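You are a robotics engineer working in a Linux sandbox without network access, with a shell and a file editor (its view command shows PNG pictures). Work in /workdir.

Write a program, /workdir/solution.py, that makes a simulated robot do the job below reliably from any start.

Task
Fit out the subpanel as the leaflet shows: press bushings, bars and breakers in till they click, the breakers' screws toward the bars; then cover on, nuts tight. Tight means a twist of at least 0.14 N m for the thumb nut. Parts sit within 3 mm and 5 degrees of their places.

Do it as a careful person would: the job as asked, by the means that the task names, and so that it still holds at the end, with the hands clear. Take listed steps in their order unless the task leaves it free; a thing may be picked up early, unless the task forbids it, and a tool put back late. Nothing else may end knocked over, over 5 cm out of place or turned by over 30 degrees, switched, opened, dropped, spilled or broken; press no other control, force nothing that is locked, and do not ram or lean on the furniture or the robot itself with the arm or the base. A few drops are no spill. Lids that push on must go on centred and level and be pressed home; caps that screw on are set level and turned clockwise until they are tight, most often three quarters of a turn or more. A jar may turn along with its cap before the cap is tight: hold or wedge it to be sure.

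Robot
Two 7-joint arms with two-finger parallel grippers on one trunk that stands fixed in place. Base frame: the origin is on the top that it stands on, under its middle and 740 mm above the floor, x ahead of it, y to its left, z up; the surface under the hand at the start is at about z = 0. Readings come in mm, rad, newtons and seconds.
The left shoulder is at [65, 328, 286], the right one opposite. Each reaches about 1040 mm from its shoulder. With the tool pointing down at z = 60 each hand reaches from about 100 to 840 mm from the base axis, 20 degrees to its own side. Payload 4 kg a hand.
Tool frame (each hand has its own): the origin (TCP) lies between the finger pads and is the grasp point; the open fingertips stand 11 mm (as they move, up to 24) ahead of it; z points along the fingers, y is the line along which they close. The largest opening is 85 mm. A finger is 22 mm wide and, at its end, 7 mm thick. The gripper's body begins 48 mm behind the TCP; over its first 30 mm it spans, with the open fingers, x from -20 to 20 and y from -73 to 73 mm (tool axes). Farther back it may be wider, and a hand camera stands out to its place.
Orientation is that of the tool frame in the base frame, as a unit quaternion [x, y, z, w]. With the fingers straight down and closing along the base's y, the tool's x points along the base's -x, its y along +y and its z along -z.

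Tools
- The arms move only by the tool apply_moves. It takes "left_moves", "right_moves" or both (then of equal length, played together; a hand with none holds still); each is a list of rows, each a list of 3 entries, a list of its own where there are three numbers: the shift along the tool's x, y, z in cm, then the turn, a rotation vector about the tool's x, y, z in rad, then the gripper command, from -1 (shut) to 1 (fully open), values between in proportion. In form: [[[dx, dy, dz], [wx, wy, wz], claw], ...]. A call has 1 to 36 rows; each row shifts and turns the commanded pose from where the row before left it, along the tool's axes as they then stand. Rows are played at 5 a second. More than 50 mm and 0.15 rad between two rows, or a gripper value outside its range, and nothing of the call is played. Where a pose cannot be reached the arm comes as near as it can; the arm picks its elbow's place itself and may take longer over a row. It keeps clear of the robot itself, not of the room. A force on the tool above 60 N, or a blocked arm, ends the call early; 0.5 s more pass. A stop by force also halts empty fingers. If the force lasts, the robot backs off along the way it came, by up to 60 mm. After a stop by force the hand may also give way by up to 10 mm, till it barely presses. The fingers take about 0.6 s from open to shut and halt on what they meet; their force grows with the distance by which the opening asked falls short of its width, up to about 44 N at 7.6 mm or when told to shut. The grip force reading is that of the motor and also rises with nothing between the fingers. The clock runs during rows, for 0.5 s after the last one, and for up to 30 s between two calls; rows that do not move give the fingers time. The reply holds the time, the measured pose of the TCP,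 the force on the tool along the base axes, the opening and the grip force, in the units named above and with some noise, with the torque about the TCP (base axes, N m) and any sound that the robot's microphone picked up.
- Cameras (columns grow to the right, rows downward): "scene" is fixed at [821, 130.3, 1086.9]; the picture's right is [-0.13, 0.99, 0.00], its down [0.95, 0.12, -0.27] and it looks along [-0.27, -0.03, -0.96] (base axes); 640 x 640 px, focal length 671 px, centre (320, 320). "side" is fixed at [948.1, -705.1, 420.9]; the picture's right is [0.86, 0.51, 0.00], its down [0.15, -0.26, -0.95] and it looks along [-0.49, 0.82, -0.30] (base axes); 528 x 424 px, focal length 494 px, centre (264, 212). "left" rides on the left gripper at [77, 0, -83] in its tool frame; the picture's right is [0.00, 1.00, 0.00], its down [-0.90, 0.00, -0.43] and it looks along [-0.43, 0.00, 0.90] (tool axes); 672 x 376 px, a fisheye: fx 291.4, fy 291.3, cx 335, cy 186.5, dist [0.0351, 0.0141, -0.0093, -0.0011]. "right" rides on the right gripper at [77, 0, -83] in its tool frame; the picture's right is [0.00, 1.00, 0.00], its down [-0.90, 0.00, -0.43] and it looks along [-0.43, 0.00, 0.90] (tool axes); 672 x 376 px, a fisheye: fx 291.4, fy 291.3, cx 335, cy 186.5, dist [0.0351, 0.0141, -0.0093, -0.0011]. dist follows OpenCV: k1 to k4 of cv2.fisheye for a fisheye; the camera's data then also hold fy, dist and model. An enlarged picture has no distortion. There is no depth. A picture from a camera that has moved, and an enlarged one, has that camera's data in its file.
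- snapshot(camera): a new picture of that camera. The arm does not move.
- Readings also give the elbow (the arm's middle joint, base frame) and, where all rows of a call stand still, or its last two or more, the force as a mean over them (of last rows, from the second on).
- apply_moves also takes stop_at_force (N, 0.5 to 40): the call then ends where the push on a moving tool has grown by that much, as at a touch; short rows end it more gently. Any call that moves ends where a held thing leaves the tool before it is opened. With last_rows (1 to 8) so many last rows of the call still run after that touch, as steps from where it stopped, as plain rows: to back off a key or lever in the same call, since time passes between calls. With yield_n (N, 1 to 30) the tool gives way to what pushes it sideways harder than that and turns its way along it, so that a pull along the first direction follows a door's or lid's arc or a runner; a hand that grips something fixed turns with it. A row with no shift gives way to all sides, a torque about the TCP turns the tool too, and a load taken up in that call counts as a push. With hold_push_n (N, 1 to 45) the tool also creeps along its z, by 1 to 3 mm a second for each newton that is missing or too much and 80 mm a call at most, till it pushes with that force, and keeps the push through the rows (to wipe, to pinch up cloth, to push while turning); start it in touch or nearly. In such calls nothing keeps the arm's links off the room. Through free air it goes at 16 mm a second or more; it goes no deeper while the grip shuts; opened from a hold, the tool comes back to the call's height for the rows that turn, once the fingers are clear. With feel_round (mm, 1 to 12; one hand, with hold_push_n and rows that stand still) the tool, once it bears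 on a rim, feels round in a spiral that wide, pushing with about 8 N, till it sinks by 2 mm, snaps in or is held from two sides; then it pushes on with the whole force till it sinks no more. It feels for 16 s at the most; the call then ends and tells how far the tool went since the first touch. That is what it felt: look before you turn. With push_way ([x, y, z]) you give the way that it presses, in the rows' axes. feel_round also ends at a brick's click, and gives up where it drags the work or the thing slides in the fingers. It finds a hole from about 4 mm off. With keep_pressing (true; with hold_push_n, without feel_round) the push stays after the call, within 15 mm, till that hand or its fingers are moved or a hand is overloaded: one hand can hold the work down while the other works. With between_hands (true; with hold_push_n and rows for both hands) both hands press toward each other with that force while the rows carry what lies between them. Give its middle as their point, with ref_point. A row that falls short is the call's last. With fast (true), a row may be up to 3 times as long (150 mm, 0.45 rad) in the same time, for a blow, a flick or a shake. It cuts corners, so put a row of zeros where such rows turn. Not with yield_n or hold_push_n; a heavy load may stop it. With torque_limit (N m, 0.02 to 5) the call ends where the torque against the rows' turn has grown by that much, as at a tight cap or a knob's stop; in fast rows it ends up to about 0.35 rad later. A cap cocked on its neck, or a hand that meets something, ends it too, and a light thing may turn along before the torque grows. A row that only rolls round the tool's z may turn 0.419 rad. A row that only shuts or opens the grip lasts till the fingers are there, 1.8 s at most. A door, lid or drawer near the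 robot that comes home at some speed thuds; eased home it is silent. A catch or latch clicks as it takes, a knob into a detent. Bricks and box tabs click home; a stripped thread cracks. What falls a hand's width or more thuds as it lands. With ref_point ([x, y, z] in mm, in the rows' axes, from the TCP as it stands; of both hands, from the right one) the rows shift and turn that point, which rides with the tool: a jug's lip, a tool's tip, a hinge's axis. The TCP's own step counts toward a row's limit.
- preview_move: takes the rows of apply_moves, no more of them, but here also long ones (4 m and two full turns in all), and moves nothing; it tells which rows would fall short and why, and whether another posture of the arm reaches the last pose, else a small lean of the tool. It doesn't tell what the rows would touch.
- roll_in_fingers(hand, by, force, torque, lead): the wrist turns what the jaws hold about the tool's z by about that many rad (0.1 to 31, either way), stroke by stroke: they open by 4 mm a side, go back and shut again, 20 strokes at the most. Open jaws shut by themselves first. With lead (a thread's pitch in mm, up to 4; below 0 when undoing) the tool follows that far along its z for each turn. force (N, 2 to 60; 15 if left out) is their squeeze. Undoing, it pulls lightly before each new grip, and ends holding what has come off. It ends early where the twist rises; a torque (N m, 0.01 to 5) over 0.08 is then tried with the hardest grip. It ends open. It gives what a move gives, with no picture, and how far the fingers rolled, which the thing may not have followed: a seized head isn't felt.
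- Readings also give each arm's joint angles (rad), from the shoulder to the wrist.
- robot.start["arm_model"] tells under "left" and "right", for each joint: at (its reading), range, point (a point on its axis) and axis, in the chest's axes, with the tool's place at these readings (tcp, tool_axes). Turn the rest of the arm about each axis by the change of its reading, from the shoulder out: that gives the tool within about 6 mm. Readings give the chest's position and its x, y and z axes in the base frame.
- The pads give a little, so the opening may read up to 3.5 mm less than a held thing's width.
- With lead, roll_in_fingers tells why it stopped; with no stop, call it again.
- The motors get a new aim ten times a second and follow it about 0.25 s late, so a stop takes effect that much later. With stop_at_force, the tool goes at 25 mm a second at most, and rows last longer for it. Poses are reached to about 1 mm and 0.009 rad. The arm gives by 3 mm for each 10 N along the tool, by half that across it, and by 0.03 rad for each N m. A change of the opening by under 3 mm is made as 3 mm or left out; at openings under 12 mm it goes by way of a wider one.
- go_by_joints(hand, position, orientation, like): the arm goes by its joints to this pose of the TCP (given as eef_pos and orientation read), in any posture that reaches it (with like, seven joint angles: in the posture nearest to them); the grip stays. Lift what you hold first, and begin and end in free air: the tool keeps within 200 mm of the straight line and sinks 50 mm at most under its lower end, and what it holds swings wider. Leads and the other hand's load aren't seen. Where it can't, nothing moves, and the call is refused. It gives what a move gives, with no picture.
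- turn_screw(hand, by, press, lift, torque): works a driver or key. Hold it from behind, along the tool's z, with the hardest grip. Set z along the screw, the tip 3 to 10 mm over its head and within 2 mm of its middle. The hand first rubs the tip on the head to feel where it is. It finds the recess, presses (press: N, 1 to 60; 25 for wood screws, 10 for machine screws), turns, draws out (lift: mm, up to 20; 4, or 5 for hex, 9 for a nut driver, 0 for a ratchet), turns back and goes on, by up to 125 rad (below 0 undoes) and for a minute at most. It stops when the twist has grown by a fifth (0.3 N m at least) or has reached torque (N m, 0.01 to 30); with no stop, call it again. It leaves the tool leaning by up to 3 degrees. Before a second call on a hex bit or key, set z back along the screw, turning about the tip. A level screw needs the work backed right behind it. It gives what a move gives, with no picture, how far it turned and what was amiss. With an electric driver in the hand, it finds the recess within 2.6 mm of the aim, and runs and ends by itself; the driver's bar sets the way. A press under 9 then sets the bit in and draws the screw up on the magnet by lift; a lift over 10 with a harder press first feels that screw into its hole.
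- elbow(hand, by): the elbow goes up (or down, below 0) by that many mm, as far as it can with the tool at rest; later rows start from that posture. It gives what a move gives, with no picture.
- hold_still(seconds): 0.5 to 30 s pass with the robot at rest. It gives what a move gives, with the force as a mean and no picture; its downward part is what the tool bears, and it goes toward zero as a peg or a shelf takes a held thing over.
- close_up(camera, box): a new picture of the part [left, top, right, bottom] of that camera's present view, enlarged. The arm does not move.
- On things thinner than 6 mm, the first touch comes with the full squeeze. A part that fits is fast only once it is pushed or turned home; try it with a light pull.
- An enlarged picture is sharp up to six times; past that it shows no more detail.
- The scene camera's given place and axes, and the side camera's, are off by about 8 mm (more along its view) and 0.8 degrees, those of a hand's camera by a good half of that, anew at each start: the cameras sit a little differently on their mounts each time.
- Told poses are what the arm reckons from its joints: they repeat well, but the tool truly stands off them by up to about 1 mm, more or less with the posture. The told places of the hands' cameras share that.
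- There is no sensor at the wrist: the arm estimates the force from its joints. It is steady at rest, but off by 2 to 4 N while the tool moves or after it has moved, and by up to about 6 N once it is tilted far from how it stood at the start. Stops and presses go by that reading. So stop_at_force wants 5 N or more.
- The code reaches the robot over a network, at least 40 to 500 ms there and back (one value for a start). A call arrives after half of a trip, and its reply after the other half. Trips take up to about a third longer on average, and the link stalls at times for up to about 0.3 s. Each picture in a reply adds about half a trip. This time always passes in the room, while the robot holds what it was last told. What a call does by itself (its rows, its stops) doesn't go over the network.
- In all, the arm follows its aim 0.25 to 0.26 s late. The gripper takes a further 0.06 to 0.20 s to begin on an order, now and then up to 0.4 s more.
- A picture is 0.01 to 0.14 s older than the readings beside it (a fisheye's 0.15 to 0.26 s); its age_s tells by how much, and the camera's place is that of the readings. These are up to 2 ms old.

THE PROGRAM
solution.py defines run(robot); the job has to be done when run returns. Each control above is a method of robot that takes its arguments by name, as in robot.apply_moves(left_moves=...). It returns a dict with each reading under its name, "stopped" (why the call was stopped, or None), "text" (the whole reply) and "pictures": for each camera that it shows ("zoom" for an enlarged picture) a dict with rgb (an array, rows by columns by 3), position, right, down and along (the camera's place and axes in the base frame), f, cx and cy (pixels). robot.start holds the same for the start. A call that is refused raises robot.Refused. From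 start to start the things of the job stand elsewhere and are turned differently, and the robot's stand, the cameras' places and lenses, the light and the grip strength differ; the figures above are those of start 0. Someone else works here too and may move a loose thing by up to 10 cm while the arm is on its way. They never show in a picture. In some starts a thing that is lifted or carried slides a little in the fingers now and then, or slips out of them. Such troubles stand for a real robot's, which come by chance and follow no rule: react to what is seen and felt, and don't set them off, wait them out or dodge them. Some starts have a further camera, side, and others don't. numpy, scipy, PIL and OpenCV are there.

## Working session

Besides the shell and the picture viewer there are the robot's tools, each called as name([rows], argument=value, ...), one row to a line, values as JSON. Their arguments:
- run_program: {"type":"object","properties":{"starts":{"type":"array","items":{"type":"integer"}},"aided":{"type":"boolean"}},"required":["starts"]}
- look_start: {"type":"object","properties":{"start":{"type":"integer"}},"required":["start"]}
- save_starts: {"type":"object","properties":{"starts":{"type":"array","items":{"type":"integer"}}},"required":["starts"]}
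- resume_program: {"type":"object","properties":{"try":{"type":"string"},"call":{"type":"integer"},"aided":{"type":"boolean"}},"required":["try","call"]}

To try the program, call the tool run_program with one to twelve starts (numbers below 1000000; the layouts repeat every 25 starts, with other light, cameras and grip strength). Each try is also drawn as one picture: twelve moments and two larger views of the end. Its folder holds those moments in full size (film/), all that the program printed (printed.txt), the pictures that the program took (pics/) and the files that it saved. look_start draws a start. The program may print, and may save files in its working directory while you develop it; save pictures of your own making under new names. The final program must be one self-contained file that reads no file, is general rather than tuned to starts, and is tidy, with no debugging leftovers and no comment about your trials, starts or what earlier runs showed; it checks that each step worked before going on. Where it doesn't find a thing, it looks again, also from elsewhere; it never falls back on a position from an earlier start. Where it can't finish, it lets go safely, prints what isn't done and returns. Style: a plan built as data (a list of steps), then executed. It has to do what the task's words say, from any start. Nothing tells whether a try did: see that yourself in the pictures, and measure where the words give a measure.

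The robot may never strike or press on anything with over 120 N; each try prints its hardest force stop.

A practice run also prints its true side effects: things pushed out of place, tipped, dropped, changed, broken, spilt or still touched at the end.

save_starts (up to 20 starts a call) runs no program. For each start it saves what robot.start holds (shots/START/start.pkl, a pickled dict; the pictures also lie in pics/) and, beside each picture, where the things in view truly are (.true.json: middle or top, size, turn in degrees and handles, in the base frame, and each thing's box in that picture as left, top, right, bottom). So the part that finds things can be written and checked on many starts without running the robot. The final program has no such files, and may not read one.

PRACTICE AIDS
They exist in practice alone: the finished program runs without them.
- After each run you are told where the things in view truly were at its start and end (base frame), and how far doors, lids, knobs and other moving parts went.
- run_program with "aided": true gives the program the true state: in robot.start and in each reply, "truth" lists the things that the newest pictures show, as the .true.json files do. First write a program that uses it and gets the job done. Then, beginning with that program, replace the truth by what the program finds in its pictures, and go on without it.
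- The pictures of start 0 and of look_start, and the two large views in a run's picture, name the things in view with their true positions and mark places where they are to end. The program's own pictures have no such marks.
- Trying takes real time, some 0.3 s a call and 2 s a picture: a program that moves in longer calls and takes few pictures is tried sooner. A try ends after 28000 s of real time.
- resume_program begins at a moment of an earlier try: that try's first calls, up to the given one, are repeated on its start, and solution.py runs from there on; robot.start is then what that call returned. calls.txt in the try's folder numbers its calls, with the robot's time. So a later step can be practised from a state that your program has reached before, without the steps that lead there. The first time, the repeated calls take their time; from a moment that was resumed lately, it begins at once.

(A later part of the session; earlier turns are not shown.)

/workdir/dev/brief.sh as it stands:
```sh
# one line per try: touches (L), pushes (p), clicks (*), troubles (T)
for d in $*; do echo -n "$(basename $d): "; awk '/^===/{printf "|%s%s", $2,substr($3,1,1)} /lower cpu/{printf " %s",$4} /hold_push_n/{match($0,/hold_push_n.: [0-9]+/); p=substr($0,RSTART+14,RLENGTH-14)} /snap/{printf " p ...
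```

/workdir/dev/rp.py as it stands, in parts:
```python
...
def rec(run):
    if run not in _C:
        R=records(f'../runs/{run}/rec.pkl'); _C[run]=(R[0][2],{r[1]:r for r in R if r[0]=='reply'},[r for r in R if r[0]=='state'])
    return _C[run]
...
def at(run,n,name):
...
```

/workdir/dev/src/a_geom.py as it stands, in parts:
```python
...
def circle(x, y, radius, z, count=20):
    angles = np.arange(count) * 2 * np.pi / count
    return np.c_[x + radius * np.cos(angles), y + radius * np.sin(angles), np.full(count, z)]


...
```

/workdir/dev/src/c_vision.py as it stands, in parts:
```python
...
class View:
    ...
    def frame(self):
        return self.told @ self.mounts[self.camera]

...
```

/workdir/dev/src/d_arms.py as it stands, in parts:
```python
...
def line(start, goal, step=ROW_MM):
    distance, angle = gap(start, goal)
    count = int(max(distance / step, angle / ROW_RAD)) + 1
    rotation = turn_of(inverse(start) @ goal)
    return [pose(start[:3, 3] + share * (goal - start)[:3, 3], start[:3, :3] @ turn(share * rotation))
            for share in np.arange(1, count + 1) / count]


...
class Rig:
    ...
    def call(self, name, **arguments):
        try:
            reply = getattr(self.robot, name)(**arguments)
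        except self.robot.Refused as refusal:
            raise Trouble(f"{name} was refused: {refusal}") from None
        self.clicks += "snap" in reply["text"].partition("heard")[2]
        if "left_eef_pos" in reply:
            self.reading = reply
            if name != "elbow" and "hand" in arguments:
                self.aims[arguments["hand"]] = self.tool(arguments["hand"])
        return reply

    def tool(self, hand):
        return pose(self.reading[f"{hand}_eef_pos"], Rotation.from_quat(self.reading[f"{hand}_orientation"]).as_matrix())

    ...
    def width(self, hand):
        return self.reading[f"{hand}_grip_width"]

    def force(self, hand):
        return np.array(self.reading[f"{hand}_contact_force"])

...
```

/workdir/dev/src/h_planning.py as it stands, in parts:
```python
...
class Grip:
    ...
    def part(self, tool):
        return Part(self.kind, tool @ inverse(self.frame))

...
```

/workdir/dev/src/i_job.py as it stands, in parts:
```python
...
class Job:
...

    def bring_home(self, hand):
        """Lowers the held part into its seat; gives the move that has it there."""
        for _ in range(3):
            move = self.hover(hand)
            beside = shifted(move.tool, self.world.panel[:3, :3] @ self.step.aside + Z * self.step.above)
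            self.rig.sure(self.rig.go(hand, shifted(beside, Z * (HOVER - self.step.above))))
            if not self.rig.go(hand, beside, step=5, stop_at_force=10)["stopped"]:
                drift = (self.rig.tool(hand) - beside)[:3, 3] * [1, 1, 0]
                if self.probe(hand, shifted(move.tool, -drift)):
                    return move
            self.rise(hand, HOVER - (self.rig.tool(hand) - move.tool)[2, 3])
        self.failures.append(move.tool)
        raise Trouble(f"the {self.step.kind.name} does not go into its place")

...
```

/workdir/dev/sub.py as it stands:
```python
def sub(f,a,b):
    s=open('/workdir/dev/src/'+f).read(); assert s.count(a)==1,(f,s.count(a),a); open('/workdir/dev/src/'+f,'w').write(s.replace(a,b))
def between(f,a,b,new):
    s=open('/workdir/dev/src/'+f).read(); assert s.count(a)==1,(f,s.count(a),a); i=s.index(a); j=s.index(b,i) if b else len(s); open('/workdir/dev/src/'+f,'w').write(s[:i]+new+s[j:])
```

run_program(starts=[2,3,8,9,10,11,14,15,18,19,20,21], aided=true)

```text
start 2: the program ran to its end; ended at 1344 s after 711 calls; force stops 0; side effects: none; picture: runs/021_start2/film.png
truly, at the start (base frame, mm): subpanel cover middle [285.0, -146.0, 36.0], turned 135.0 degrees; cable bushing middle [499.0, -174.0, 22.0], turned -77.0 degrees; cable bushing middle [656.0, -1.0, 22.0], turned -36.0 degrees; cable bushing middle [410.0, -244.0, 22.0], turned -30.0 degrees; neutral terminal bar middle [743.0, 60.0, 21.0], turned -178.0 degrees; ground terminal bar middle [804.0, 169.0, 21.0], turned -161.0 degrees; double breaker middle [633.0, 294.0, 47.0], turned 45.0 degrees; grey single breaker middle [555.0, 350.0, 21.0], turned 135.0 degrees; black single breaker middle [760.0, 275.0, 21.0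], turned 45.0 degrees; black single breaker middle [537.0, 198.0, 47.0], turned 45.0 degrees; white single breaker middle [599.0, 119.0, 26.0], turned 50.0 degrees; grey single breaker middle [685.0, 338.0, 21.0], turned 45.0 degrees; black single breaker middle [697.0, 193.0, 26.0], turned -111.0 degrees; thumb nut middle [549.0, -45.0, 20.0], turned -62.0 degrees; thumb nut middle [598.0, -18.0, 20.0], turned -19.0 degrees; leaflet middle [273.0, 219.0, 133.0], turned 44.0 degrees
truly, at the end (base frame, mm): subpanel cover middle [285.0, -146.0, 36.0], turned 135.0 degrees; cable bushing middle [348.0, 41.0, 24.0], turned -69.0 degrees; cable bushing middle [433.0, 126.0, 24.0], turned -21.0 degrees; cable bushing middle [391.0, 84.0, 24.0], turned -24.0 degrees; neutral terminal bar middle [477.0, -24.0, 32.0], turned 45.0 degrees; ground terminal bar middle [548.0, 47.0, 32.0], turned 45.0 degrees; double breaker middle [395.0, -8.0, 59.0], turned 45.0 degrees; grey single breaker middle [422.0, 19.0, 59.0], turned 45.0 degrees; black single breaker middle [761.0, 276.0, 21.0], turned 45.0 degrees; black single breaker middle [440.0, 37.0, 59.0], turned 45.0 degrees; white single breaker middle [476.0, 73.0, 59.0], turned 45.0 degrees; grey single breaker middle [686.0, 339.0, 21.0], turned 45.0 degrees; black single breaker middle [458.0, 55.0, 59.0], turned 45.0 degrees; thumb nut middle [549.0, -45.0, 20.0], turned -62.0 degrees; thumb nut middle [598.0, -18.0, 20.0], turned -19.0 degrees
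truly, parts that move: flat sample box inner wall turns from 90 (shut) to 0 (open) degrees: 0 at the start, 0 to 0 on the way, 0 at the end
783 #395 15 A breaker in slot 5: stopped in row 4 (left hand): the held thing left the tool; the commanded pose is now the measured one
1006 #531 20 A breaker in slot 7: no 20 A breaker is seen
1006 #551 20 A breaker in slot 7: no 20 A breaker is seen
1006 #571 20 A breaker in slot 7: no 20 A breaker is seen
1006 #591 20 A breaker in slot 7: no 20 A breaker is seen
1006 #611 20 A breaker in slot 7: no 20 A breaker is seen
1006 #631 20 A breaker in slot 7: no 20 A breaker is seen
1006 #651 20 A breaker in slot 7: no 20 A breaker is seen
1006 #671 20 A breaker in slot 7: no 20 A breaker is seen
1006 #691 20 A breaker in slot 7: no 20 A breaker is seen
1006 #711 20 A breaker in slot 7: no 20 A breaker is seen
1006 #711 Not done: 20 A breaker in slot 7, 15 A breaker in slot 8, cover, thumb nut 1, thumb nut 2

start 3: the program ran to its end; ended at 1675 s after 1022 calls; force stops 0; side effects: panel nut1 is still touched; picture: runs/021_start3/film.png
truly, at the start (base frame, mm): subpanel cover middle [455.0, -202.0, 36.0], turned -180.0 degrees; cable bushing middle [633.0, -112.0, 22.0], turned 122.0 degrees; cable bushing middle [610.0, 10.0, 22.0], turned 90.0 degrees; cable bushing middle [629.0, -169.0, 22.0], turned -143.0 degrees; neutral terminal bar middle [572.0, 81.0, 21.0], turned 77.0 degrees; ground terminal bar middle [669.0, 335.0, 7.0], turned -93.0 degrees; double breaker middle [390.0, 355.0, 47.0], turned 90.0 degrees; grey single breaker middle [390.0, 275.0, 47.0], turned 90.0 degrees; black single breaker middle [514.0, 369.0, 47.0], turned -91.0 degrees; black single breaker middle [390.0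, 220.0, 47.0], turned 90.0 degrees; white single breaker middle [515.0, 220.0, 47.0], turned 90.0 degrees; grey single breaker middle [522.0, 427.0, 22.0], turned 90.0 degrees; black single breaker middle [430.0, 453.0, 12.0], turned 102.0 degrees; thumb nut middle [571.0, 291.0, 20.0], turned 57.0 degrees; thumb nut middle [569.0, 9.0, 20.0], turned -156.0 degrees; subpanel box middle [435.0, 50.0, 49.0], turned 90.0 degrees
truly, at the end (base frame, mm): subpanel cover middle [432.0, 46.0, 80.0], turned -90.0 degrees; cable bushing middle [365.0, 30.0, 24.0], turned -166.0 degrees; cable bushing middle [365.0, 90.0, 24.0], turned 47.0 degrees; cable bushing middle [365.0, -30.0, 24.0], turned -78.0 degrees; neutral terminal bar middle [502.0, 15.0, 32.0], turned 90.0 degrees; ground terminal bar middle [502.0, 115.0, 32.0], turned 90.0 degrees; double breaker middle [433.0, -31.0, 59.0], turned 90.0 degrees; grey single breaker middle [433.0, 7.0, 59.0], turned 90.0 degrees; black single breaker middle [433.0, 33.0, 59.0], turned 90.0 degrees; black single breaker middle [433.0, 58.0, 59.0], turned 90.0 degrees; white single breaker middle [433.0, 83.0, 59.0], turned 90.0 degrees; grey single breaker middle [433.0, 109.0, 59.0], turned 90.0 degrees; black single breaker middle [433.0, 134.0, 59.0], turned 90.0 degrees; thumb nut middle [351.0, 153.0, 77.0], turned 39.0 degrees; thumb nut middle [244.0, -724.0, 320.0], turned 116.0 degrees; scrap tray middle [300.0, 495.0, 13.0], turned 90.0 degrees
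1190 #635 thumb nut 1: the nut is not tight on the cover
1431 #835 thumb nut 1: the nut does not go into its place
1465 #858 thumb nut 1: the right hand did not get to the nut: stopped in row 6 (right hand): the force on the tool changed by as much as was
1496 #882 thumb nut 1: the right hand did not get to the nut: stopped in row 7 (right hand): the force on the tool changed by as much as was
1524 #904 thumb nut 1: the right hand did not get to the nut: stopped in row 7 (right hand): the force on the tool changed by as much as was
1564 #929 thumb nut 1: the right hand did not get to the nut: stopped in row 7 (right hand): the force on the tool changed by as much as was
1603 #954 thumb nut 1: the right hand did not get to the nut: stopped in row 6 (right hand): the force on the tool changed by as much as was
1645 #980 thumb nut 1: the nut has left the right hand
1653 #1002 thumb nut 1: no nut is seen
1653 #1022 thumb nut 1: no nut is seen
1653 #1022 Not done: thumb nut 1, thumb nut 2

start 8: the program ran to its end; ended at 1550 s after 656 calls; force stops 0; side effects: none; picture: runs/021_start8/film.png
truly, at the start (base frame, mm): subpanel cover middle [455.0, -302.0, 36.0], turned 180.0 degrees; cable bushing middle [568.0, -149.0, 22.0], turned 42.0 degrees; cable bushing middle [572.0, 16.0, 22.0], turned -11.0 degrees; cable bushing middle [618.0, -17.0, 22.0], turned -168.0 degrees; neutral terminal bar middle [609.0, 174.0, 21.0], turned 138.0 degrees; ground terminal bar middle [620.0, 298.0, 21.0], turned 76.0 degrees; double breaker middle [360.0, 251.0, 39.0], turned -81.0 degrees; grey single breaker middle [390.0, 175.0, 47.0], turned 90.0 degrees; black single breaker middle [515.0, 230.0, 47.0], turned 90.0 degrees; black single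 breaker middle [390.0, 120.0, 47.0], turned 90.0 degrees; white single breaker middle [515.0, 120.0, 47.0], turned 90.0 degrees; grey single breaker middle [474.0, 328.0, 22.0], turned 90.0 degrees; black single breaker middle [515.0, 175.0, 47.0], turned 90.0 degrees; thumb nut middle [566.0, -82.0, 20.0], turned -161.0 degrees; thumb nut middle [578.0, 79.0, 20.0], turned 75.0 degrees; subpanel box middle [435.0, -50.0, 49.0], turned 90.0 degrees
truly, at the end (base frame, mm): subpanel cover middle [434.0, -50.0, 80.0], turned -90.0 degrees; cable bushing middle [366.0, -125.0, 24.0], turned 57.0 degrees; cable bushing middle [366.0, -5.0, 24.0], turned -23.0 degrees; cable bushing middle [366.0, -65.0, 24.0], turned -106.0 degrees; neutral terminal bar middle [503.0, -80.0, 32.0], turned -90.0 degrees; ground terminal bar middle [503.0, 20.0, 32.0], turned -90.0 degrees; double breaker middle [434.0, -126.0, 59.0], turned 90.0 degrees; grey single breaker middle [434.0, -88.0, 59.0], turned 90.0 degrees; black single breaker middle [434.0, -63.0, 59.0], turned 90.0 degrees; black single breaker middle [434.0, 39.0, 59.0], turned 90.0 degrees; white single breaker middle [434.0, -12.0, 59.0], turned 90.0 degrees; grey single breaker middle [434.0, 13.0, 59.0], turned 90.0 degrees; black single breaker middle [434.0, -37.0, 59.0], turned 90.0 degrees; thumb nut middle [516.0, -158.0, 77.0], turned -174.0 degrees; thumb nut middle [352.0, 58.0, 77.0], turned 52.0 degrees
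1550 #656 The subpanel is fitted out.

start 9: the program ran to its end; ended at 393 s after 399 calls; force stops 0; side effects: none; picture: runs/021_start9/film.png
truly, at the start (base frame, mm): subpanel cover middle [455.0, -202.0, 36.0], turned -180.0 degrees; cable bushing middle [616.0, 11.0, 22.0], turned -100.0 degrees; cable bushing middle [568.0, -73.0, 22.0], turned -171.0 degrees; cable bushing middle [610.0, 70.0, 22.0], turned 90.0 degrees; neutral terminal bar middle [610.0, 255.0, 25.0], turned 90.0 degrees; ground terminal bar middle [662.0, 251.0, 18.0], turned 139.0 degrees; double breaker middle [340.0, 361.0, 39.0], turned -3.0 degrees; grey single breaker middle [375.0, 268.0, 26.0], turned 95.0 degrees; black single breaker middle [515.0, 330.0, 47.0], turned 90.0 degrees; black single breaker middle [390.0, 220.0, 47.0], turned 90.0 degrees; white single breaker middle [515.0, 220.0, 47.0], turned 90.0 degrees; grey single breaker middle [515.0, 385.0, 47.0], turned 90.0 degrees; black single breaker middle [517.0, 464.0, 12.0], turned -65.0 degrees; thumb nut middle [628.0, 146.0, 20.0], turned -42.0 degrees; thumb nut middle [532.0, 284.0, 20.0], turned -50.0 degrees; subpanel box middle [435.0, 50.0, 49.0], turned 90.0 degrees
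truly, at the end (base frame, mm): subpanel cover middle [455.0, -202.0, 36.0], turned 180.0 degrees; cable bushing middle [367.0, -25.0, 40.0], turned 22.0 degrees; cable bushing middle [367.0, 35.0, 24.0], turned -113.0 degrees; cable bushing middle [367.0, -25.0, 24.0], turned 18.0 degrees; neutral terminal bar middle [610.0, 255.0, 25.0], turned 90.0 degrees; ground terminal bar middle [663.0, 251.0, 18.0], turned 139.0 degrees; double breaker middle [340.0, 361.0, 39.0], turned -3.0 degrees; grey single breaker middle [375.0, 268.0, 26.0], turned 95.0 degrees; black single breaker middle [515.0, 330.0, 47.0], turned 90.0 degrees; black single breaker middle [390.0, 220.0, 47.0], turned 90.0 degrees; white single breaker middle [515.0, 220.0, 47.0], turned 90.0 degrees; grey single breaker middle [515.0, 385.0, 47.0], turned 90.0 degrees; black single breaker middle [517.0, 464.0, 12.0], turned -65.0 degrees; thumb nut middle [628.0, 146.0, 20.0], turned -42.0 degrees; thumb nut middle [532.0, 284.0, 20.0], turned -50.0 degrees; scrap tray middle [300.0, 495.0, 13.0], turned 90.0 degrees
125 #60 bushing 1: the bushing has left the left hand
158 #83 bushing 1: the right hand shut to 0.0 mm, not on the bushing
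210 #123 bushing 1: the bushing does not go into its place
323 #219 bushing 3: no bushing is seen
323 #239 bushing 3: no bushing is seen
323 #259 bushing 3: no bushing is seen
323 #279 bushing 3: no bushing is seen
323 #299 bushing 3: no bushing is seen
323 #319 bushing 3: no bushing is seen
323 #339 bushing 3: no bushing is seen
323 #359 bushing 3: no bushing is seen
323 #379 bushing 3: no bushing is seen
323 #399 bushing 3: no bushing is seen
323 #399 Not done: bushing 3, neutral bar, ground bar, 60 A breaker in slot 1, 20 A breaker in slot 3, 15 A breaker in slot 4, 15 A breaker

start 10: the program ran to its end; ended at 1555 s after 601 calls; force stops 0; side effects: none; picture: runs/021_start10/film.png
truly, at the start (base frame, mm): subpanel cover middle [455.0, -302.0, 36.0], turned -180.0 degrees; cable bushing middle [617.0, -216.0, 22.0], turned 139.0 degrees; cable bushing middle [595.0, -118.0, 22.0], turned -65.0 degrees; cable bushing middle [590.0, -29.0, 22.0], turned 3.0 degrees; neutral terminal bar middle [610.0, 155.0, 25.0], turned 90.0 degrees; ground terminal bar middle [565.0, 354.0, 7.0], turned -171.0 degrees; double breaker middle [390.0, 255.0, 47.0], turned 90.0 degrees; grey single breaker middle [390.0, 175.0, 47.0], turned 90.0 degrees; black single breaker middle [515.0, 230.0, 47.0], turned 90.0 degrees; black single breaker middle [418.0, 122.0, 26.0], turned 103.0 degrees; white single breaker middle [515.0, 120.0, 47.0], turned 90.0 degrees; grey single breaker middle [451.0, 329.0, 20.0], turned 90.0 degrees; black single breaker middle [515.0, 175.0, 47.0], turned 90.0 degrees; thumb nut middle [573.0, 45.0, 20.0], turned -15.0 degrees; thumb nut middle [610.0, 77.0, 20.0], turned 90.0 degrees; subpanel box middle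 [435.0, -50.0, 49.0], turned 90.0 degrees
truly, at the end (base frame, mm): subpanel cover middle [435.0, -50.0, 80.0], turned 90.0 degrees; cable bushing middle [368.0, -66.0, 24.0], turned 164.0 degrees; cable bushing middle [368.0, -6.0, 24.0], turned -125.0 degrees; cable bushing middle [368.0, -126.0, 24.0], turned -36.0 degrees; neutral terminal bar middle [505.0, -81.0, 32.0], turned 90.0 degrees; ground terminal bar middle [504.0, 19.0, 32.0], turned -90.0 degrees; double breaker middle [436.0, -127.0, 59.0], turned 90.0 degrees; grey single breaker middle [436.0, -89.0, 59.0], turned 90.0 degrees; black single breaker middle [436.0, -64.0, 59.0], turned 90.0 degrees; black single breaker middle [435.0, 38.0, 59.0], turned 90.0 degrees; white single breaker middle [436.0, -13.0, 59.0], turned 90.0 degrees; grey single breaker middle [436.0, 13.0, 59.0], turned 90.0 degrees; black single breaker middle [436.0, -38.0, 59.0], turned 90.0 degrees; thumb nut middle [518.0, -159.0, 77.0], turned -32.0 degrees; thumb nut middle [353.0, 57.0, 77.0], turned 76.0 degrees
1555 #601 The subpanel is fitted out.

start 11: the program ran to its end; ended at 1439 s after 725 calls; force stops 1, the hardest at 73 N; side effects: none; picture: runs/021_start11/film.png
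truly, at the start (base frame, mm): subpanel cover middle [250.0, -182.0, 36.0], turned 135.0 degrees; cable bushing middle [448.0, -158.0, 22.0], turned 156.0 degrees; cable bushing middle [494.0, -106.0, 22.0], turned 61.0 degrees; cable bushing middle [525.0, -157.0, 22.0], turned 52.0 degrees; neutral terminal bar middle [682.0, 32.0, 25.0], turned 45.0 degrees; ground terminal bar middle [809.0, 216.0, 7.0], turned 48.0 degrees; double breaker middle [570.0, 285.0, 39.0], turned -108.0 degrees; grey single breaker middle [541.0, 202.0, 47.0], turned 45.0 degrees; black single breaker middle [631.0, 213.0, 26.0], turned -117.0 degrees; black single breaker middle [502.0, 163.0, 47.0], turned 45.0 degrees; white single breaker middle [576.0, -15.0, 26.0], turned -49.0 degrees; grey single breaker middle [719.0, 271.0, 12.0], turned -107.0 degrees; black single breaker middle [629.0, 113.0, 47.0], turned 45.0 degrees; thumb nut middle [590.0, -60.0, 20.0], turned 45.0 degrees; thumb nut middle [560.0, -113.0, 20.0], turned 33.0 degrees; leaflet middle [265.0, 228.0, 133.0], turned 39.0 degrees
truly, at the end (base frame, mm): subpanel cover middle [413.0, 10.0, 80.0], turned 45.0 degrees; cable bushing middle [312.0, 6.0, 24.0], turned 168.0 degrees; cable bushing middle [355.0, 48.0, 24.0], turned 67.0 degrees; cable bushing middle [397.0, 90.0, 24.0], turned 43.0 degrees; neutral terminal bar middle [440.0, -60.0, 32.0], turned 45.0 degrees; ground terminal bar middle [511.0, 10.0, 32.0], turned 45.0 degrees; double breaker middle [359.0, -43.0, 59.0], turned 45.0 degrees; grey single breaker middle [386.0, -17.0, 59.0], turned 45.0 degrees; black single breaker middle [476.0, 73.0, 59.0], turned 45.0 degrees; black single breaker middle [404.0, 1.0, 59.0], turned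 45.0 degrees; white single breaker middle [440.0, 37.0, 59.0], turned 45.0 degrees; grey single breaker middle [458.0, 55.0, 59.0], turned 45.0 degrees; black single breaker middle [422.0, 19.0, 59.0], turned 45.0 degrees; thumb nut middle [394.0, -124.0, 77.0], turned 31.0 degrees; thumb nut middle [432.0, 144.0, 77.0], turned 10.0 degrees
163 #84 bushing 2: the right hand shut to 0.0 mm, not on the bushing
1439 #725 The subpanel is fitted out.

start 14: the program ran to its end; ended at 307 s after 180 calls; force stops 0; side effects: none; picture: runs/021_start14/film.png
truly, at the start (base frame, mm): subpanel cover middle [455.0, -102.0, 36.0], turned -180.0 degrees; cable bushing middle [593.0, 48.0, 22.0], turned -171.0 degrees; cable bushing middle [621.0, 218.0, 22.0], turned 109.0 degrees; cable bushing middle [568.0, 164.0, 22.0], turned -154.0 degrees; neutral terminal bar middle [576.0, 442.0, 21.0], turned -114.0 degrees; ground terminal bar middle [549.0, 552.0, 7.0], turned -66.0 degrees; double breaker middle [390.0, 455.0, 47.0], turned 90.0 degrees; grey single breaker middle [390.0, 375.0, 47.0], turned 90.0 degrees; black single breaker middle [490.0, 400.0, 26.0], turned -62.0 degrees; black single breaker middle [390.0, 320.0, 47.0], turned 90.0 degrees; white single breaker middle [515.0, 320.0, 47.0], turned 90.0 degrees; grey single breaker middle [493.0, 505.0, 26.0], turned 49.0 degrees; black single breaker middle [426.0, 545.0, 20.0], turned 90.0 degrees; thumb nut middle [570.0, 227.0, 20.0], turned 101.0 degrees; thumb nut middle [583.0, 357.0, 20.0], turned 53.0 degrees; leaflet middle [172.0, 33.0, 133.0], turned 91.0 degrees
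truly, at the end (base frame, mm): subpanel cover middle [455.0, -102.0, 36.0], turned -180.0 degrees; cable bushing middle [593.0, 48.0, 22.0], turned -171.0 degrees; cable bushing middle [621.0, 218.0, 22.0], turned 109.0 degrees; cable bushing middle [568.0, 164.0, 22.0], turned -154.0 degrees; neutral terminal bar middle [576.0, 442.0, 21.0], turned -114.0 degrees; ground terminal bar middle [549.0, 552.0, 7.0], turned -66.0 degrees; double breaker middle [390.0, 455.0, 47.0], turned 90.0 degrees; grey single breaker middle [390.0, 375.0, 47.0], turned 90.0 degrees; black single breaker middle [490.0, 400.0, 26.0], turned -62.0 degrees; black single breaker middle [390.0, 320.0, 47.0], turned 90.0 degrees; white single breaker middle [515.0, 320.0, 47.0], turned 90.0 degrees; grey single breaker middle [493.0, 505.0, 26.0], turned 49.0 degrees; black single breaker middle [426.0, 545.0, 20.0], turned 90.0 degrees; thumb nut middle [570.0, 227.0, 20.0], turned 101.0 degrees; thumb nut middle [583.0, 357.0, 20.0], turned 53.0 degrees; scrap tray middle [300.0, 595.0, 13.0], turned 90.0 degrees
42 #21 getting ready: the right hand has no free way
73 #38 getting ready: the right hand has no free way
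102 #54 getting ready: the right hand has no free way
135 #74 getting ready: the right hand has no free way
161 #90 getting ready: the right hand has no free way
188 #107 getting ready: the right hand has no free way
215 #123 getting ready: the right hand has no free way
242 #139 getting ready: the right hand has no free way
275 #160 getting ready: the right hand has no free way
307 #180 getting ready: the right hand has no free way
307 #180 Not done: bushing 1, bushing 2, bushing 3, neutral bar, ground bar, 60 A breaker in slot 1, 20 A breaker in slot 3, 15 A breaker i

start 15: the program ran to its end; ended at 404 s after 266 calls; force stops 0; side effects: none; picture: runs/021_start15/film.png
truly, at the start (base frame, mm): subpanel cover middle [250.0, -182.0, 36.0], turned 135.0 degrees; cable bushing middle [449.0, -190.0, 22.0], turned 167.0 degrees; cable bushing middle [508.0, -100.0, 22.0], turned 104.0 degrees; cable bushing middle [398.0, -278.0, 22.0], turned 40.0 degrees; neutral terminal bar middle [715.0, 64.0, 21.0], turned 112.0 degrees; ground terminal bar middle [616.0, -140.0, 11.0], turned -169.0 degrees; double breaker middle [597.0, 258.0, 47.0], turned 45.0 degrees; grey single breaker middle [496.0, 300.0, 21.0], turned 135.0 degrees; black single breaker middle [649.0, 183.0, 26.0], turned -22.0 degrees; black single breaker middle [533.0, 202.0, 26.0], turned 136.0 degrees; white single breaker middle [590.0, 74.0, 47.0], turned 45.0 degrees; grey single breaker middle [710.0, 294.0, 12.0], turned 112.0 degrees; black single breaker middle [629.0, 113.0, 47.0], turned 45.0 degrees; thumb nut middle [461.0, -140.0, 20.0], turned 143.0 degrees; thumb nut middle [538.0, -54.0, 20.0], turned 35.0 degrees; leaflet middle [219.0,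 191.0, 133.0], turned 40.0 degrees
truly, at the end (base frame, mm): subpanel cover middle [250.0, -182.0, 36.0], turned 135.0 degrees; cable bushing middle [313.0, 6.0, 24.0], turned -168.0 degrees; cable bushing middle [355.0, 48.0, 24.0], turned 122.0 degrees; cable bushing middle [397.0, 91.0, 24.0], turned 57.0 degrees; neutral terminal bar middle [441.0, -59.0, 32.0], turned 45.0 degrees; ground terminal bar middle [616.0, -140.0, 11.0], turned -169.0 degrees; double breaker middle [597.0, 258.0, 47.0], turned 45.0 degrees; grey single breaker middle [496.0, 300.0, 21.0], turned 135.0 degrees; black single breaker middle [649.0, 184.0, 26.0], turned -22.0 degrees; black single breaker middle [534.0, 202.0, 26.0], turned 136.0 degrees; white single breaker middle [590.0, 75.0, 47.0], turned 45.0 degrees; grey single breaker middle [710.0, 294.0, 12.0], turned 112.0 degrees; black single breaker middle [629.0, 113.0, 47.0], turned 45.0 degrees; thumb nut middle [470.0, -172.0, 20.0], turned 128.0 degrees; thumb nut middle [538.0, -54.0, 20.0], turned 35.0 degrees
368 #201 ground bar: no ground bar can be taken
368 #207 ground bar: no ground bar can be taken
368 #213 ground bar: no ground bar can be taken
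368 #219 ground bar: no ground bar can be taken
368 #225 ground bar: no ground bar can be taken
368 #231 ground bar: no ground bar can be taken
368 #237 ground bar: no ground bar can be taken
368 #243 ground bar: no ground bar can be taken
368 #260 ground bar: no ground bar can be taken
368 #266 ground bar: no ground bar can be taken
368 #266 Not done: ground bar, 60 A breaker in slot 1, 20 A breaker in slot 3, 15 A breaker in slot 4, 15 A breaker in slot 5, 30 A breaker

start 18: the program ran to its end; ended at 1324 s after 588 calls; force stops 0; side effects: none; picture: runs/021_start18/film.png
truly, at the start (base frame, mm): subpanel cover middle [455.0, -302.0, 36.0], turned 180.0 degrees; cable bushing middle [591.0, -98.0, 22.0], turned -146.0 degrees; cable bushing middle [624.0, -224.0, 22.0], turned 69.0 degrees; cable bushing middle [627.0, -34.0, 22.0], turned 171.0 degrees; neutral terminal bar middle [588.0, 151.0, 21.0], turned 69.0 degrees; ground terminal bar middle [650.0, 192.0, 21.0], turned -132.0 degrees; double breaker middle [390.0, 255.0, 47.0], turned 90.0 degrees; grey single breaker middle [390.0, 197.0, 26.0], turned -106.0 degrees; black single breaker middle [479.0, 217.0, 26.0], turned 106.0 degrees; black single breaker middle [390.0, 120.0, 47.0], turned 90.0 degrees; white single breaker middle [515.0, 120.0, 47.0], turned 90.0 degrees; grey single breaker middle [453.0, 352.0, 18.0], turned 99.0 degrees; black single breaker middle [535.0, 293.0, 26.0], turned 139.0 degrees; thumb nut middle [595.0, 249.0, 20.0], turned 133.0 degrees; thumb nut middle [586.0, 65.0, 20.0], turned -96.0 degrees; leaflet middle [192.0, -44.0, 133.0], turned 91.0 degrees
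truly, at the end (base frame, mm): subpanel cover middle [435.0, -49.0, 80.0], turned 90.0 degrees; cable bushing middle [367.0, -5.0, 24.0], turned 171.0 degrees; cable bushing middle [367.0, -125.0, 24.0], turned 136.0 degrees; cable bushing middle [367.0, -65.0, 24.0], turned 114.0 degrees; neutral terminal bar middle [504.0, -79.0, 32.0], turned -90.0 degrees; ground terminal bar middle [504.0, 21.0, 32.0], turned 90.0 degrees; double breaker middle [435.0, -126.0, 59.0], turned 90.0 degrees; grey single breaker middle [435.0, 14.0, 59.0], turned 90.0 degrees; black single breaker middle [435.0, -37.0, 59.0], turned 91.0 degrees; black single breaker middle [435.0, -62.0, 59.0], turned 90.0 degrees; white single breaker middle [435.0, -11.0, 59.0], turned 90.0 degrees; grey single breaker middle [435.0, -87.0, 59.0], turned 90.0 degrees; black single breaker middle [435.0, 40.0, 59.0], turned 90.0 degrees; thumb nut middle [353.0, 58.0, 77.0], turned 131.0 degrees; thumb nut middle [518.0, -157.0, 77.0], turned -107.0 degrees
1324 #588 The subpanel is fitted out.

start 19: the program ran to its end; ended at 1479 s after 750 calls; force stops 0; side effects: none; picture: runs/021_start19/film.png
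truly, at the start (base frame, mm): subpanel cover middle [285.0, -146.0, 36.0], turned 135.0 degrees; cable bushing middle [407.0, -248.0, 22.0], turned 36.0 degrees; cable bushing middle [545.0, -106.0, 22.0], turned 45.0 degrees; cable bushing middle [663.0, -23.0, 22.0], turned 145.0 degrees; neutral terminal bar middle [768.0, 127.0, 21.0], turned -132.0 degrees; ground terminal bar middle [810.0, 87.0, 19.0], turned -58.0 degrees; double breaker middle [608.0, 318.0, 39.0], turned -95.0 degrees; grey single breaker middle [576.0, 237.0, 47.0], turned 45.0 degrees; black single breaker middle [679.0, 178.0, 26.0], turned -33.0 degrees; black single breaker middle [537.0, 198.0, 47.0], turned 45.0 degrees; white single breaker middle [626.0, 110.0, 47.0], turned 45.0 degrees; grey single breaker middle [742.0, 227.0, 47.0], turned 45.0 degrees; black single breaker middle [755.0, 295.0, 12.0], turned 4.0 degrees; thumb nut middle [614.0, 7.0, 20.0], turned -146.0 degrees; thumb nut middle [525.0, -66.0, 20.0], turned -26.0 degrees; leaflet middle [268.0, 223.0, 133.0], turned 41.0 degrees
truly, at the end (base frame, mm): subpanel cover middle [448.0, 47.0, 80.0], turned 45.0 degrees; cable bushing middle [389.0, 83.0, 24.0], turned 53.0 degrees; cable bushing middle [347.0, 41.0, 24.0], turned 67.0 degrees; cable bushing middle [432.0, 126.0, 24.0], turned 157.0 degrees; neutral terminal bar middle [476.0, -24.0, 32.0], turned 45.0 degrees; ground terminal bar middle [546.0, 47.0, 32.0], turned 45.0 degrees; double breaker middle [394.0, -8.0, 59.0], turned 45.0 degrees; grey single breaker middle [421.0, 19.0, 59.0], turned 45.0 degrees; black single breaker middle [457.0, 55.0, 59.0], turned 45.0 degrees; black single breaker middle [439.0, 37.0, 59.0], turned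 45.0 degrees; white single breaker middle [475.0, 73.0, 59.0], turned 45.0 degrees; grey single breaker middle [493.0, 91.0, 59.0], turned 45.0 degrees; black single breaker middle [511.0, 109.0, 59.0], turned 45.0 degrees; thumb nut middle [466.0, 180.0, 77.0], turned -165.0 degrees; thumb nut middle [430.0, -88.0, 77.0], turned -44.0 degrees
768 #517 20 A breaker in slot 7: stopped in row 4 (left hand): the held thing left the tool; the commanded pose is now the measured one
1024 #684 thumb nut 1: stopped in row 4 (left hand): the held thing left the tool; the commanded pose is now the measured one
1479 #750 The subpanel is fitted out.

start 20: the program ran to its end; ended at 947 s after 574 calls; force stops 0; side effects: none; picture: runs/021_start20/film.png
truly, at the start (base frame, mm): subpanel cover middle [455.0, -302.0, 36.0], turned -180.0 degrees; cable bushing middle [611.0, -225.0, 22.0], turned -159.0 degrees; cable bushing middle [619.0, -129.0, 22.0], turned -179.0 degrees; cable bushing middle [610.0, -30.0, 22.0], turned 90.0 degrees; neutral terminal bar middle [610.0, 155.0, 25.0], turned 90.0 degrees; ground terminal bar middle [560.0, 261.0, 21.0], turned -156.0 degrees; double breaker middle [390.0, 255.0, 47.0], turned 90.0 degrees; grey single breaker middle [318.0, 200.0, 26.0], turned -179.0 degrees; black single breaker middle [414.0, 345.0, 19.0], turned 61.0 degrees; black single breaker middle [359.0, 130.0, 26.0], turned -85.0 degrees; white single breaker middle [515.0, 120.0, 47.0], turned 90.0 degrees; grey single breaker middle [485.0, 328.0, 21.0], turned 91.0 degrees; black single breaker middle [515.0, 175.0, 47.0], turned 90.0 degrees; thumb nut middle [610.0, 25.0, 20.0], turned 90.0 degrees; thumb nut middle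 [571.0, 69.0, 20.0], turned 28.0 degrees; subpanel box middle [435.0, -50.0, 49.0], turned 90.0 degrees
truly, at the end (base frame, mm): subpanel cover middle [455.0, -302.0, 36.0], turned -180.0 degrees; cable bushing middle [368.0, -66.0, 24.0], turned -159.0 degrees; cable bushing middle [368.0, -126.0, 24.0], turned -111.0 degrees; cable bushing middle [367.0, -6.0, 24.0], turned 157.0 degrees; neutral terminal bar middle [505.0, -81.0, 32.0], turned -90.0 degrees; ground terminal bar middle [504.0, 19.0, 32.0], turned -90.0 degrees; double breaker middle [436.0, -127.0, 59.0], turned 90.0 degrees; grey single breaker middle [436.0, -89.0, 59.0], turned 90.0 degrees; black single breaker middle [414.0, 346.0, 19.0], turned 61.0 degrees; black single breaker middle [435.0, -39.0, 59.0], turned 90.0 degrees; white single breaker middle [435.0, -13.0, 59.0], turned 90.0 degrees; grey single breaker middle [435.0, 12.0, 59.0], turned 90.0 degrees; black single breaker middle [436.0, -64.0, 59.0], turned 90.0 degrees; thumb nut middle [610.0, 25.0, 20.0], turned 90.0 degrees; thumb nut middle [571.0, 69.0, 20.0], turned 28.0 degrees
924 #547 15 A breaker in slot 8: no 15 A breaker can be taken
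924 #550 15 A breaker in slot 8: no 15 A breaker can be taken
924 #553 15 A breaker in slot 8: no 15 A breaker can be taken
924 #556 15 A breaker in slot 8: no 15 A breaker can be taken
924 #559 15 A breaker in slot 8: no 15 A breaker can be taken
924 #562 15 A breaker in slot 8: no 15 A breaker can be taken
924 #565 15 A breaker in slot 8: no 15 A breaker can be taken
924 #568 15 A breaker in slot 8: no 15 A breaker can be taken
924 #571 15 A breaker in slot 8: no 15 A breaker can be taken
924 #574 15 A breaker in slot 8: no 15 A breaker can be taken
924 #574 Not done: 15 A breaker in slot 8, cover, thumb nut 1, thumb nut 2

start 21: the program ran to its end; ended at 1738 s after 840 calls; force stops 0; side effects: none; picture: runs/021_start21/film.png
truly, at the start (base frame, mm): subpanel cover middle [250.0, -182.0, 36.0], turned 135.0 degrees; cable bushing middle [466.0, -155.0, 22.0], turned -142.0 degrees; cable bushing middle [424.0, -239.0, 22.0], turned -12.0 degrees; cable bushing middle [609.0, -20.0, 22.0], turned 118.0 degrees; neutral terminal bar middle [572.0, 93.0, 21.0], turned -26.0 degrees; ground terminal bar middle [744.0, 17.0, 17.0], turned 71.0 degrees; double breaker middle [597.0, 258.0, 47.0], turned 45.0 degrees; grey single breaker middle [500.0, 304.0, 19.0], turned 135.0 degrees; black single breaker middle [647.0, 171.0, 26.0], turned 168.0 degrees; black single breaker middle [502.0, 163.0, 47.0], turned 45.0 degrees; white single breaker middle [762.0, 90.0, 26.0], turned 121.0 degrees; grey single breaker middle [707.0, 191.0, 47.0], turned 45.0 degrees; black single breaker middle [694.0, 290.0, 20.0], turned 31.0 degrees; thumb nut middle [591.0, -82.0, 20.0], turned -143.0 degrees; thumb nut middle [523.0, -150.0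, 20.0], turned -52.0 degrees; leaflet middle [242.0, 183.0, 133.0], turned 45.0 degrees
truly, at the end (base frame, mm): subpanel cover middle [413.0, 11.0, 80.0], turned 45.0 degrees; cable bushing middle [312.0, 5.0, 24.0], turned -131.0 degrees; cable bushing middle [354.0, 47.0, 24.0], turned 1.0 degrees; cable bushing middle [397.0, 90.0, 24.0], turned 55.0 degrees; neutral terminal bar middle [440.0, -60.0, 32.0], turned 45.0 degrees; ground terminal bar middle [511.0, 11.0, 32.0], turned 45.0 degrees; double breaker middle [359.0, -44.0, 59.0], turned 45.0 degrees; grey single breaker middle [458.0, 55.0, 59.0], turned 45.0 degrees; black single breaker middle [422.0, 19.0, 59.0], turned 45.0 degrees; black single breaker middle [404.0, 1.0, 59.0], turned 45.0 degrees; white single breaker middle [440.0, 37.0, 59.0], turned 45.0 degrees; grey single breaker middle [386.0, -17.0, 59.0], turned 45.0 degrees; black single breaker middle [476.0, 73.0, 59.0], turned 45.0 degrees; thumb nut middle [395.0, -124.0, 77.0], turned -167.0 degrees; thumb nut middle [431.0, 144.0, 77.0], turned -72.0 degrees
242 #125 bushing 3: the bushing has left the right hand
1738 #840 The subpanel is fitted out.
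```

```bash
cd /workdir
bash dev/brief.sh runs/021_start{3,8,10,11,18,19,21} | cut -c1-900; sed -n '/=== thumb nut 1/,/=== thumb nut 2/p' runs/021_start8/log.txt | cut -c1-190 | sed 's/stopped in row.*as much as was asked.*/touch/' | tail -32
```

```text
021_start3: |bushing1 1.0 p25*|bushing2 0.8 p15*|bushing3 1.4 p25*|neutralb 4.3 4.2 4.5 7.3 4.0 3.9 4.2 6.1 3.6 5.8 7.1 3.9 6.6 6.5 5.9 6.0 4.8 3.0 p35*|groundb 3.6 3.5 p25*|60A 1.1 p25*|20A 3.7 5.9 3.8 2.9 p25*|15A 1.0 p25*|15A 3.3 p15*|30A 5.7 5.8 6.2 6.1 6.2 6.1 5.7 5.6 5.8 5.2 5.9 8.0 7.2 8.1 5.6 7.0 6.5 4.0 p15*|20A 1.1 p25*|15A 0.5 p15*|covera -0.4 (True)|thumbn 3.1 (False) T|thumbn 10.7 10.3 10.6 10.1 10.0 10.3 10.0 10.3 9.8 10.3 10.3 10.2 10.4 10.1 10.1 10.2 9.7 9.7 9.9 10.1 10.0 9.8 9.8 9.6 9.6 9.7 10.2 10.1 10.1 9.9 10.3 10.1 10.0 9.9 10.0 9.6 10.3 10.5 10.4 10.3 10.4 10.5 10.1 10.1 10.1 10.6 10.3 10.4 10.7 10.5 10.4 10.5 10.3 10.0 T 11.0|thumbn T|thumbn T|thumbn T|thumbn T|thumbn T|thumbn T|thumbn T|thumbn T T
021_start8: |bushing1 0.9 p25*|bushing2 1.5 p25*|bushing3 1.7 (True) p30*|neutralb 4.3 5.9 3.8 5.8 3.6 3.4 p15*|groundb 2.2 p25*|60A 1.1 p35*|20A 3.2 p15*|15A 4.8 4.6 4.7 4.6 5.4 4.4 4.6 4.7 4.6 4.2 4.5 6.0 6.9 5.4 4.8 4.5 5.3 4.1 p15*|15A 4.9 4.6 4.9 4.8 4.7 3.3 p25*|30A 4.1 3.8 4.2 4.7 4.1 4.1 4.6 4.4 4.1 1.8 p35*|20A 1.4 p25*|15A 2.2 p15*|covera -0.8 (True)|thumbn 4.0 (True)|thumbn 3.6 (True) T
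021_start10: |bushing1 1.3 p25*|bushing2 1.5 p15*|bushing3 1.2 p15*|neutralb 2.7 p25*|groundb 2.9 p25*|60A 2.3 p35*|20A 5.1 6.2 5.9 5.1 6.8 4.8 6.4 5.5 5.6 7.0 7.0 5.5 7.1 7.1 7.4 5.5 7.3 5.6 p15*|15A 3.9 3.4 p35*|15A 2.8 p25*|30A 4.1 3.7 4.3 4.3 4.2 2.7 p35*|20A 1.1 p25*|15A 1.1 p25*|covera -0.1 (True)|thumbn 4.8 (True)|thumbn 5.0 (True) T
021_start11: |bushing1 1.5 p25*|bushing2 T|bushing2 1.5 p25*|bushing3 1.3 (True) p30*|neutralb 4.0 4.0 7.1 7.3 4.0 5.6 4.1 7.3 5.9 8.1 5.7 9.0 9.2 9.1 7.9 9.1 8.2 5.3 p15*|groundb 3.6 5.1 3.4 p15*|60A 0.3 p35*|20A 3.5 6.0 3.6 3.8 5.3 6.0 4.0 3.6 4.9 5.8 4.8 4.8 4.3 6.1 6.1 4.8 4.9 3.9 p45*|15A 1.5 p25*|15A 3.3 p45*|30A 3.8 6.1 3.9 1.5 p15*|20A 0.9 p25*|15A 0.7 p35*|covera -0.8 (True)|thumbn 5.5 (True)|thumbn 4.5 (True) T
021_start18: |bushing1 1.6 p25*|bushing2 1.8 p15*|bushing3 0.9 (True) p30*|neutralb 2.8 p35*|groundb 2.7 p15*|60A 1.2 p25*|20A 1.0 p25*|15A 3.6 3.3 p15*|15A 0.8 p25*|30A 3.9 1.9 p35*|20A 1.8 p35*|15A 1.2 p25*|covera -0.5 (True)|thumbn 5.0 (True)|thumbn 4.2 (True) T
021_start19: |bushing1 1.4 p25*|bushing2 1.5 (True) p30*|bushing3 1.2 p25*|neutralb 2.1 p35*|groundb 3.0 p15*|60A 2.9 p35*|20A 3.8 3.8 4.0 4.7 3.6 5.4 4.5 3.7 4.1 4.9 4.1 6.4 5.7 6.2 5.2 5.7 5.8 3.0 p25*|15A 2.1 p25*|15A -0.3 2.9 p15*|30A 3.6 3.2 p15*|20A T|20A 0.0 p35*|15A 0.2 3.0 p35*|covera -0.8 (True)|thumbn T|thumbn 5.4 (True)|thumbn 5.6 (True) T
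021_start21: |bushing1 1.2 p25*|bushing2 1.5 p15*|bushing3 T|bushing3 -0.3 1.4 p25*|neutralb 3.0 p35*|groundb -3.5 2.7 p35*|60A 1.0 p35*|20A 0.9 p35*|15A 3.2 p15*|15A 10.0 10.9 10.0 10.1 10.0 9.4 9.7 10.1 11.1 11.4 10.3 11.5 9.9 10.9 10.7 9.7 11.0 11.0 3.9 3.8 3.6 4.0 3.9 3.8 3.9 5.2 1.9 p25*|30A -0.5 1.0 p25*|20A -1.7 3.3 p25*|15A 3.2 p15*|covera 8.5 11.1 12.4 11.9 10.6 -1.1 (True)|thumbn 5.2 (True)|thumbn 4.8 (True) T
=== thumb nut 1 at 1062 s, #595, real 2530
  #596 1068 r apply n20  [ 240.2 -719.3  358.4] F [-0.9  1.2  0.3] w 22.4 
  #597 1069 r apply n1  [ 240.6 -719.   358.4] F [-0.8  1.2  0.3] w 22.4 
  #598 1070 r apply n1  [ 242.1 -719.7  349.7] F [-1.3  0.4  0.5] w 22.4 
@598 survey cpu0 missing []
@601 next_pick cpu1 left w20 tilt0 cost2.8 nut [577.  80.  20.] up[ 0  0 10] yaw-0 s0.75
  #602 1078 l apply n22  [575.9  78.1 135. ] F [-1.   0.4  0.4] w 36.0 
  #603 1079 l apply n1  [575.7  78.6 135. ] F [-1.5  0.3  0.1] w 36.0 
  #604 1080 l apply n1  [576.8  80.1 132.7] F [-0.2  0.7  0.8] w 36.0 
@604 inspect cpu0 nut [577.  80.  19.] up[ 0  0 10] yaw0 s0.82 moved [ 0.  -0.1 -0. ] [-0.  -0.   0.3]
  #606 1082 l apply n1  [576.7  79.9 132.9] F [-0.2  0.7  0.8] w 36.0 
  #607 1084 l apply n2  [577.2  79.7  72.9] F [-2.1  0.9  0.5] w 36.0 
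  #608 1086 l apply n6 {'stop_at_force': 10} [577.3  79.8  43.4] F [ 0.6 -0.1  0.2] w 36.0 
  #609 1087 l apply n1  [577.3  79.8  43.3] F [ 0.6 -0.2  0.2] w 20.8 
  #610 1089 l apply n4  [576.4  80.1 129.4] F [-1.3  0.7  0.3] w 20.8 
  #611 1092 l apply n6  [351.   57.9 170.3] F [-1.1  0.4 -1.2] w 20.8 
@611 examine cpu0 s0.84 nut [ 0.4 -1.1 -1.2] [ 0.1  0.2 -0. ]
@612 measure_stud cpu0 [ 0.2  1.9 -0. ] [-0.1  0.2 -0.5]
  #615 1095 l apply n1  [351.6  58.9 171.2] F [-1.  -0.2 -1.6] w 20.8 
  #616 1098 l apply n11 {'stop_at_force': 10} [351.8  58.3 119. ] F [-1.6 -0.5  0.5] w 20.8 
  #617 1099 l apply n1  [352.   59.5 119.2] F [-1.3 -0.1  0.5] w 20.8 
  #618 1101 l apply n10 {'stop_at_force': 7} [353.2  58.9 105.5] F [0.7 0.5 2. ] w 20.8 touch
@617 lower cpu0 4.0
  #619 1103 l apply n4 {'hold_push_n': 5} [353.1  59.  105.5] F [2.5 0.  4. ] w 20.8 
  #620 1167 l roll_ n0 {'by': 24} [352.3  59.2 103.3] F [-0.9 -1.7  0.7] w 31.7 fingers rolled: 17.977 | strokes: 6
  #621 1237 l roll_ n0 {'by': 24} [352.2  57.9 100.5] F [ 0.1 -0.5  1.9] w 31.7 fingers rolled: 15.882 | strokes: 6
  #622 1275 l roll_ n0 {'by': 24} [351.8  57.2 101. ] F [-1.7  2.6  1.3] w 31.4 fingers rolled: 4.294 | strokes: 4 | stopped: the twist at the wrist rose to the torque asked for
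  #623 1296 l roll_ n0 {'by': 24} [352.   57.9 100.6] F [-0.3 -0.2 -0.2] w 31.4 fingers rolled: 1.169 | strokes: 4 | stopped: the twist at the wrist rose to the torque asked for
  #624 1308 l roll_ n0 {'by': 24} [351.6  57.9 100.3] F [-1.2  0.4  1.1] w 30.4 fingers rolled: 0.017 | strokes: 2 | stopped: the twist at the wrist rose to the torque asked for
  #625 1310 l apply n3  [352.2  57.8 169.2] F [-1.3 -0.7  0.7] w 30.4 
@625 in_place cpu0 True [-0.4  1.2 -0.2] [ 0.5 -0.6 -0.1]
=== thumb nut 2 at 1310 s, #626, real 3260
```

```bash
cd /workdir/dev; cat > t28.py <<'E'
from rp import *
import collections
rows=collections.defaultdict(list)
for run in sys.argv[1:]:
    st,R,S=rec(run); T=[]
    for r in S:
        _,n,name,args,s=r
        if name=='bring_home': T=[]
        if name=='lower' and s['held']:
            h=args[0]; x=R[n+1][3]; T.append((np.array(x[h+'_eef_pos']),np.array(x[h+'_contact_force']),s['held'][h][1],np.array(R[n][3][h+'_eef_pos'])))
        if name=='let_go' and s['step'] and s['held'] and T:
            j=at(run,n,'let_go'); h=j.args[0]; g=j.held[h]
            if 'snap' not in R[n][3]['text'] and g.kind.name!='cover': continue
            m=n+1
            while R[m][3][h+'_grip_width']<R[n][3][h+'_grip_width']+3: m+=1
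            end=np.array(R[m][3][h+'_eef_pos']); P=j.world.panel; t=j.rig.tool(h)
            est=(P@j.step.seat)[:3,3]-g.part(t).frame[:3,3]+t[:3,3]
            camdir=P[:3,:3].T@t[:3,0]
            for k,(p,F,_,b) in enumerate(T):
                rows[g.kind.name.split()[-1]].append((run[2]+run[9:],h[0],k,P[:3,:3].T@(p-end),P[:3,:3].T@(est-end),camdir,P[:3,:3].T@(p-b),F,j.step.name))
pickle.dump(dict(rows),open('touch.pkl','wb'))
im=np.full((900,1500,3),255,np.uint8)
for c,k in enumerate(('bushing','bar','breaker')):
    for row in (0,1):
        o=np.array([250+500*c,225+450*row]); 
        for g in range(-4,5): cv2.line(im,tuple(o+[g*50,-210]),tuple(o+[g*50,210]),(0,0,0) if g==0 else (220,)*3); cv2.line(im,tuple(o+[-230,g*50]),tuple(o+[230,g*50]),(0,0,0) if g==0 else (220,)*3)
        for r in rows[k]:
            if row==0 and r[2]: continue
            z=r[3][2]; col=(0,160,0) if z<2.2 else (230,160,0) if z<3.7 else (220,0,0) if z<5.5 else (0,0,220)
            cv2.circle(im,tuple((o+r[3][:2]*[50,-50]).astype(int)),4,col,-1)
        cv2.putText(im,k+(' first',' all')[row],tuple(o-[230,200]),0,.6,(0,0,0),1)
Image.fromarray(im).save('a.png')
E
OMP_NUM_THREADS=1 python t28.py 020_start{0,1,4,5,7} 021_start{2,3,8,10,11,15,18,19,20,21}
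```

```text
(no output)
```

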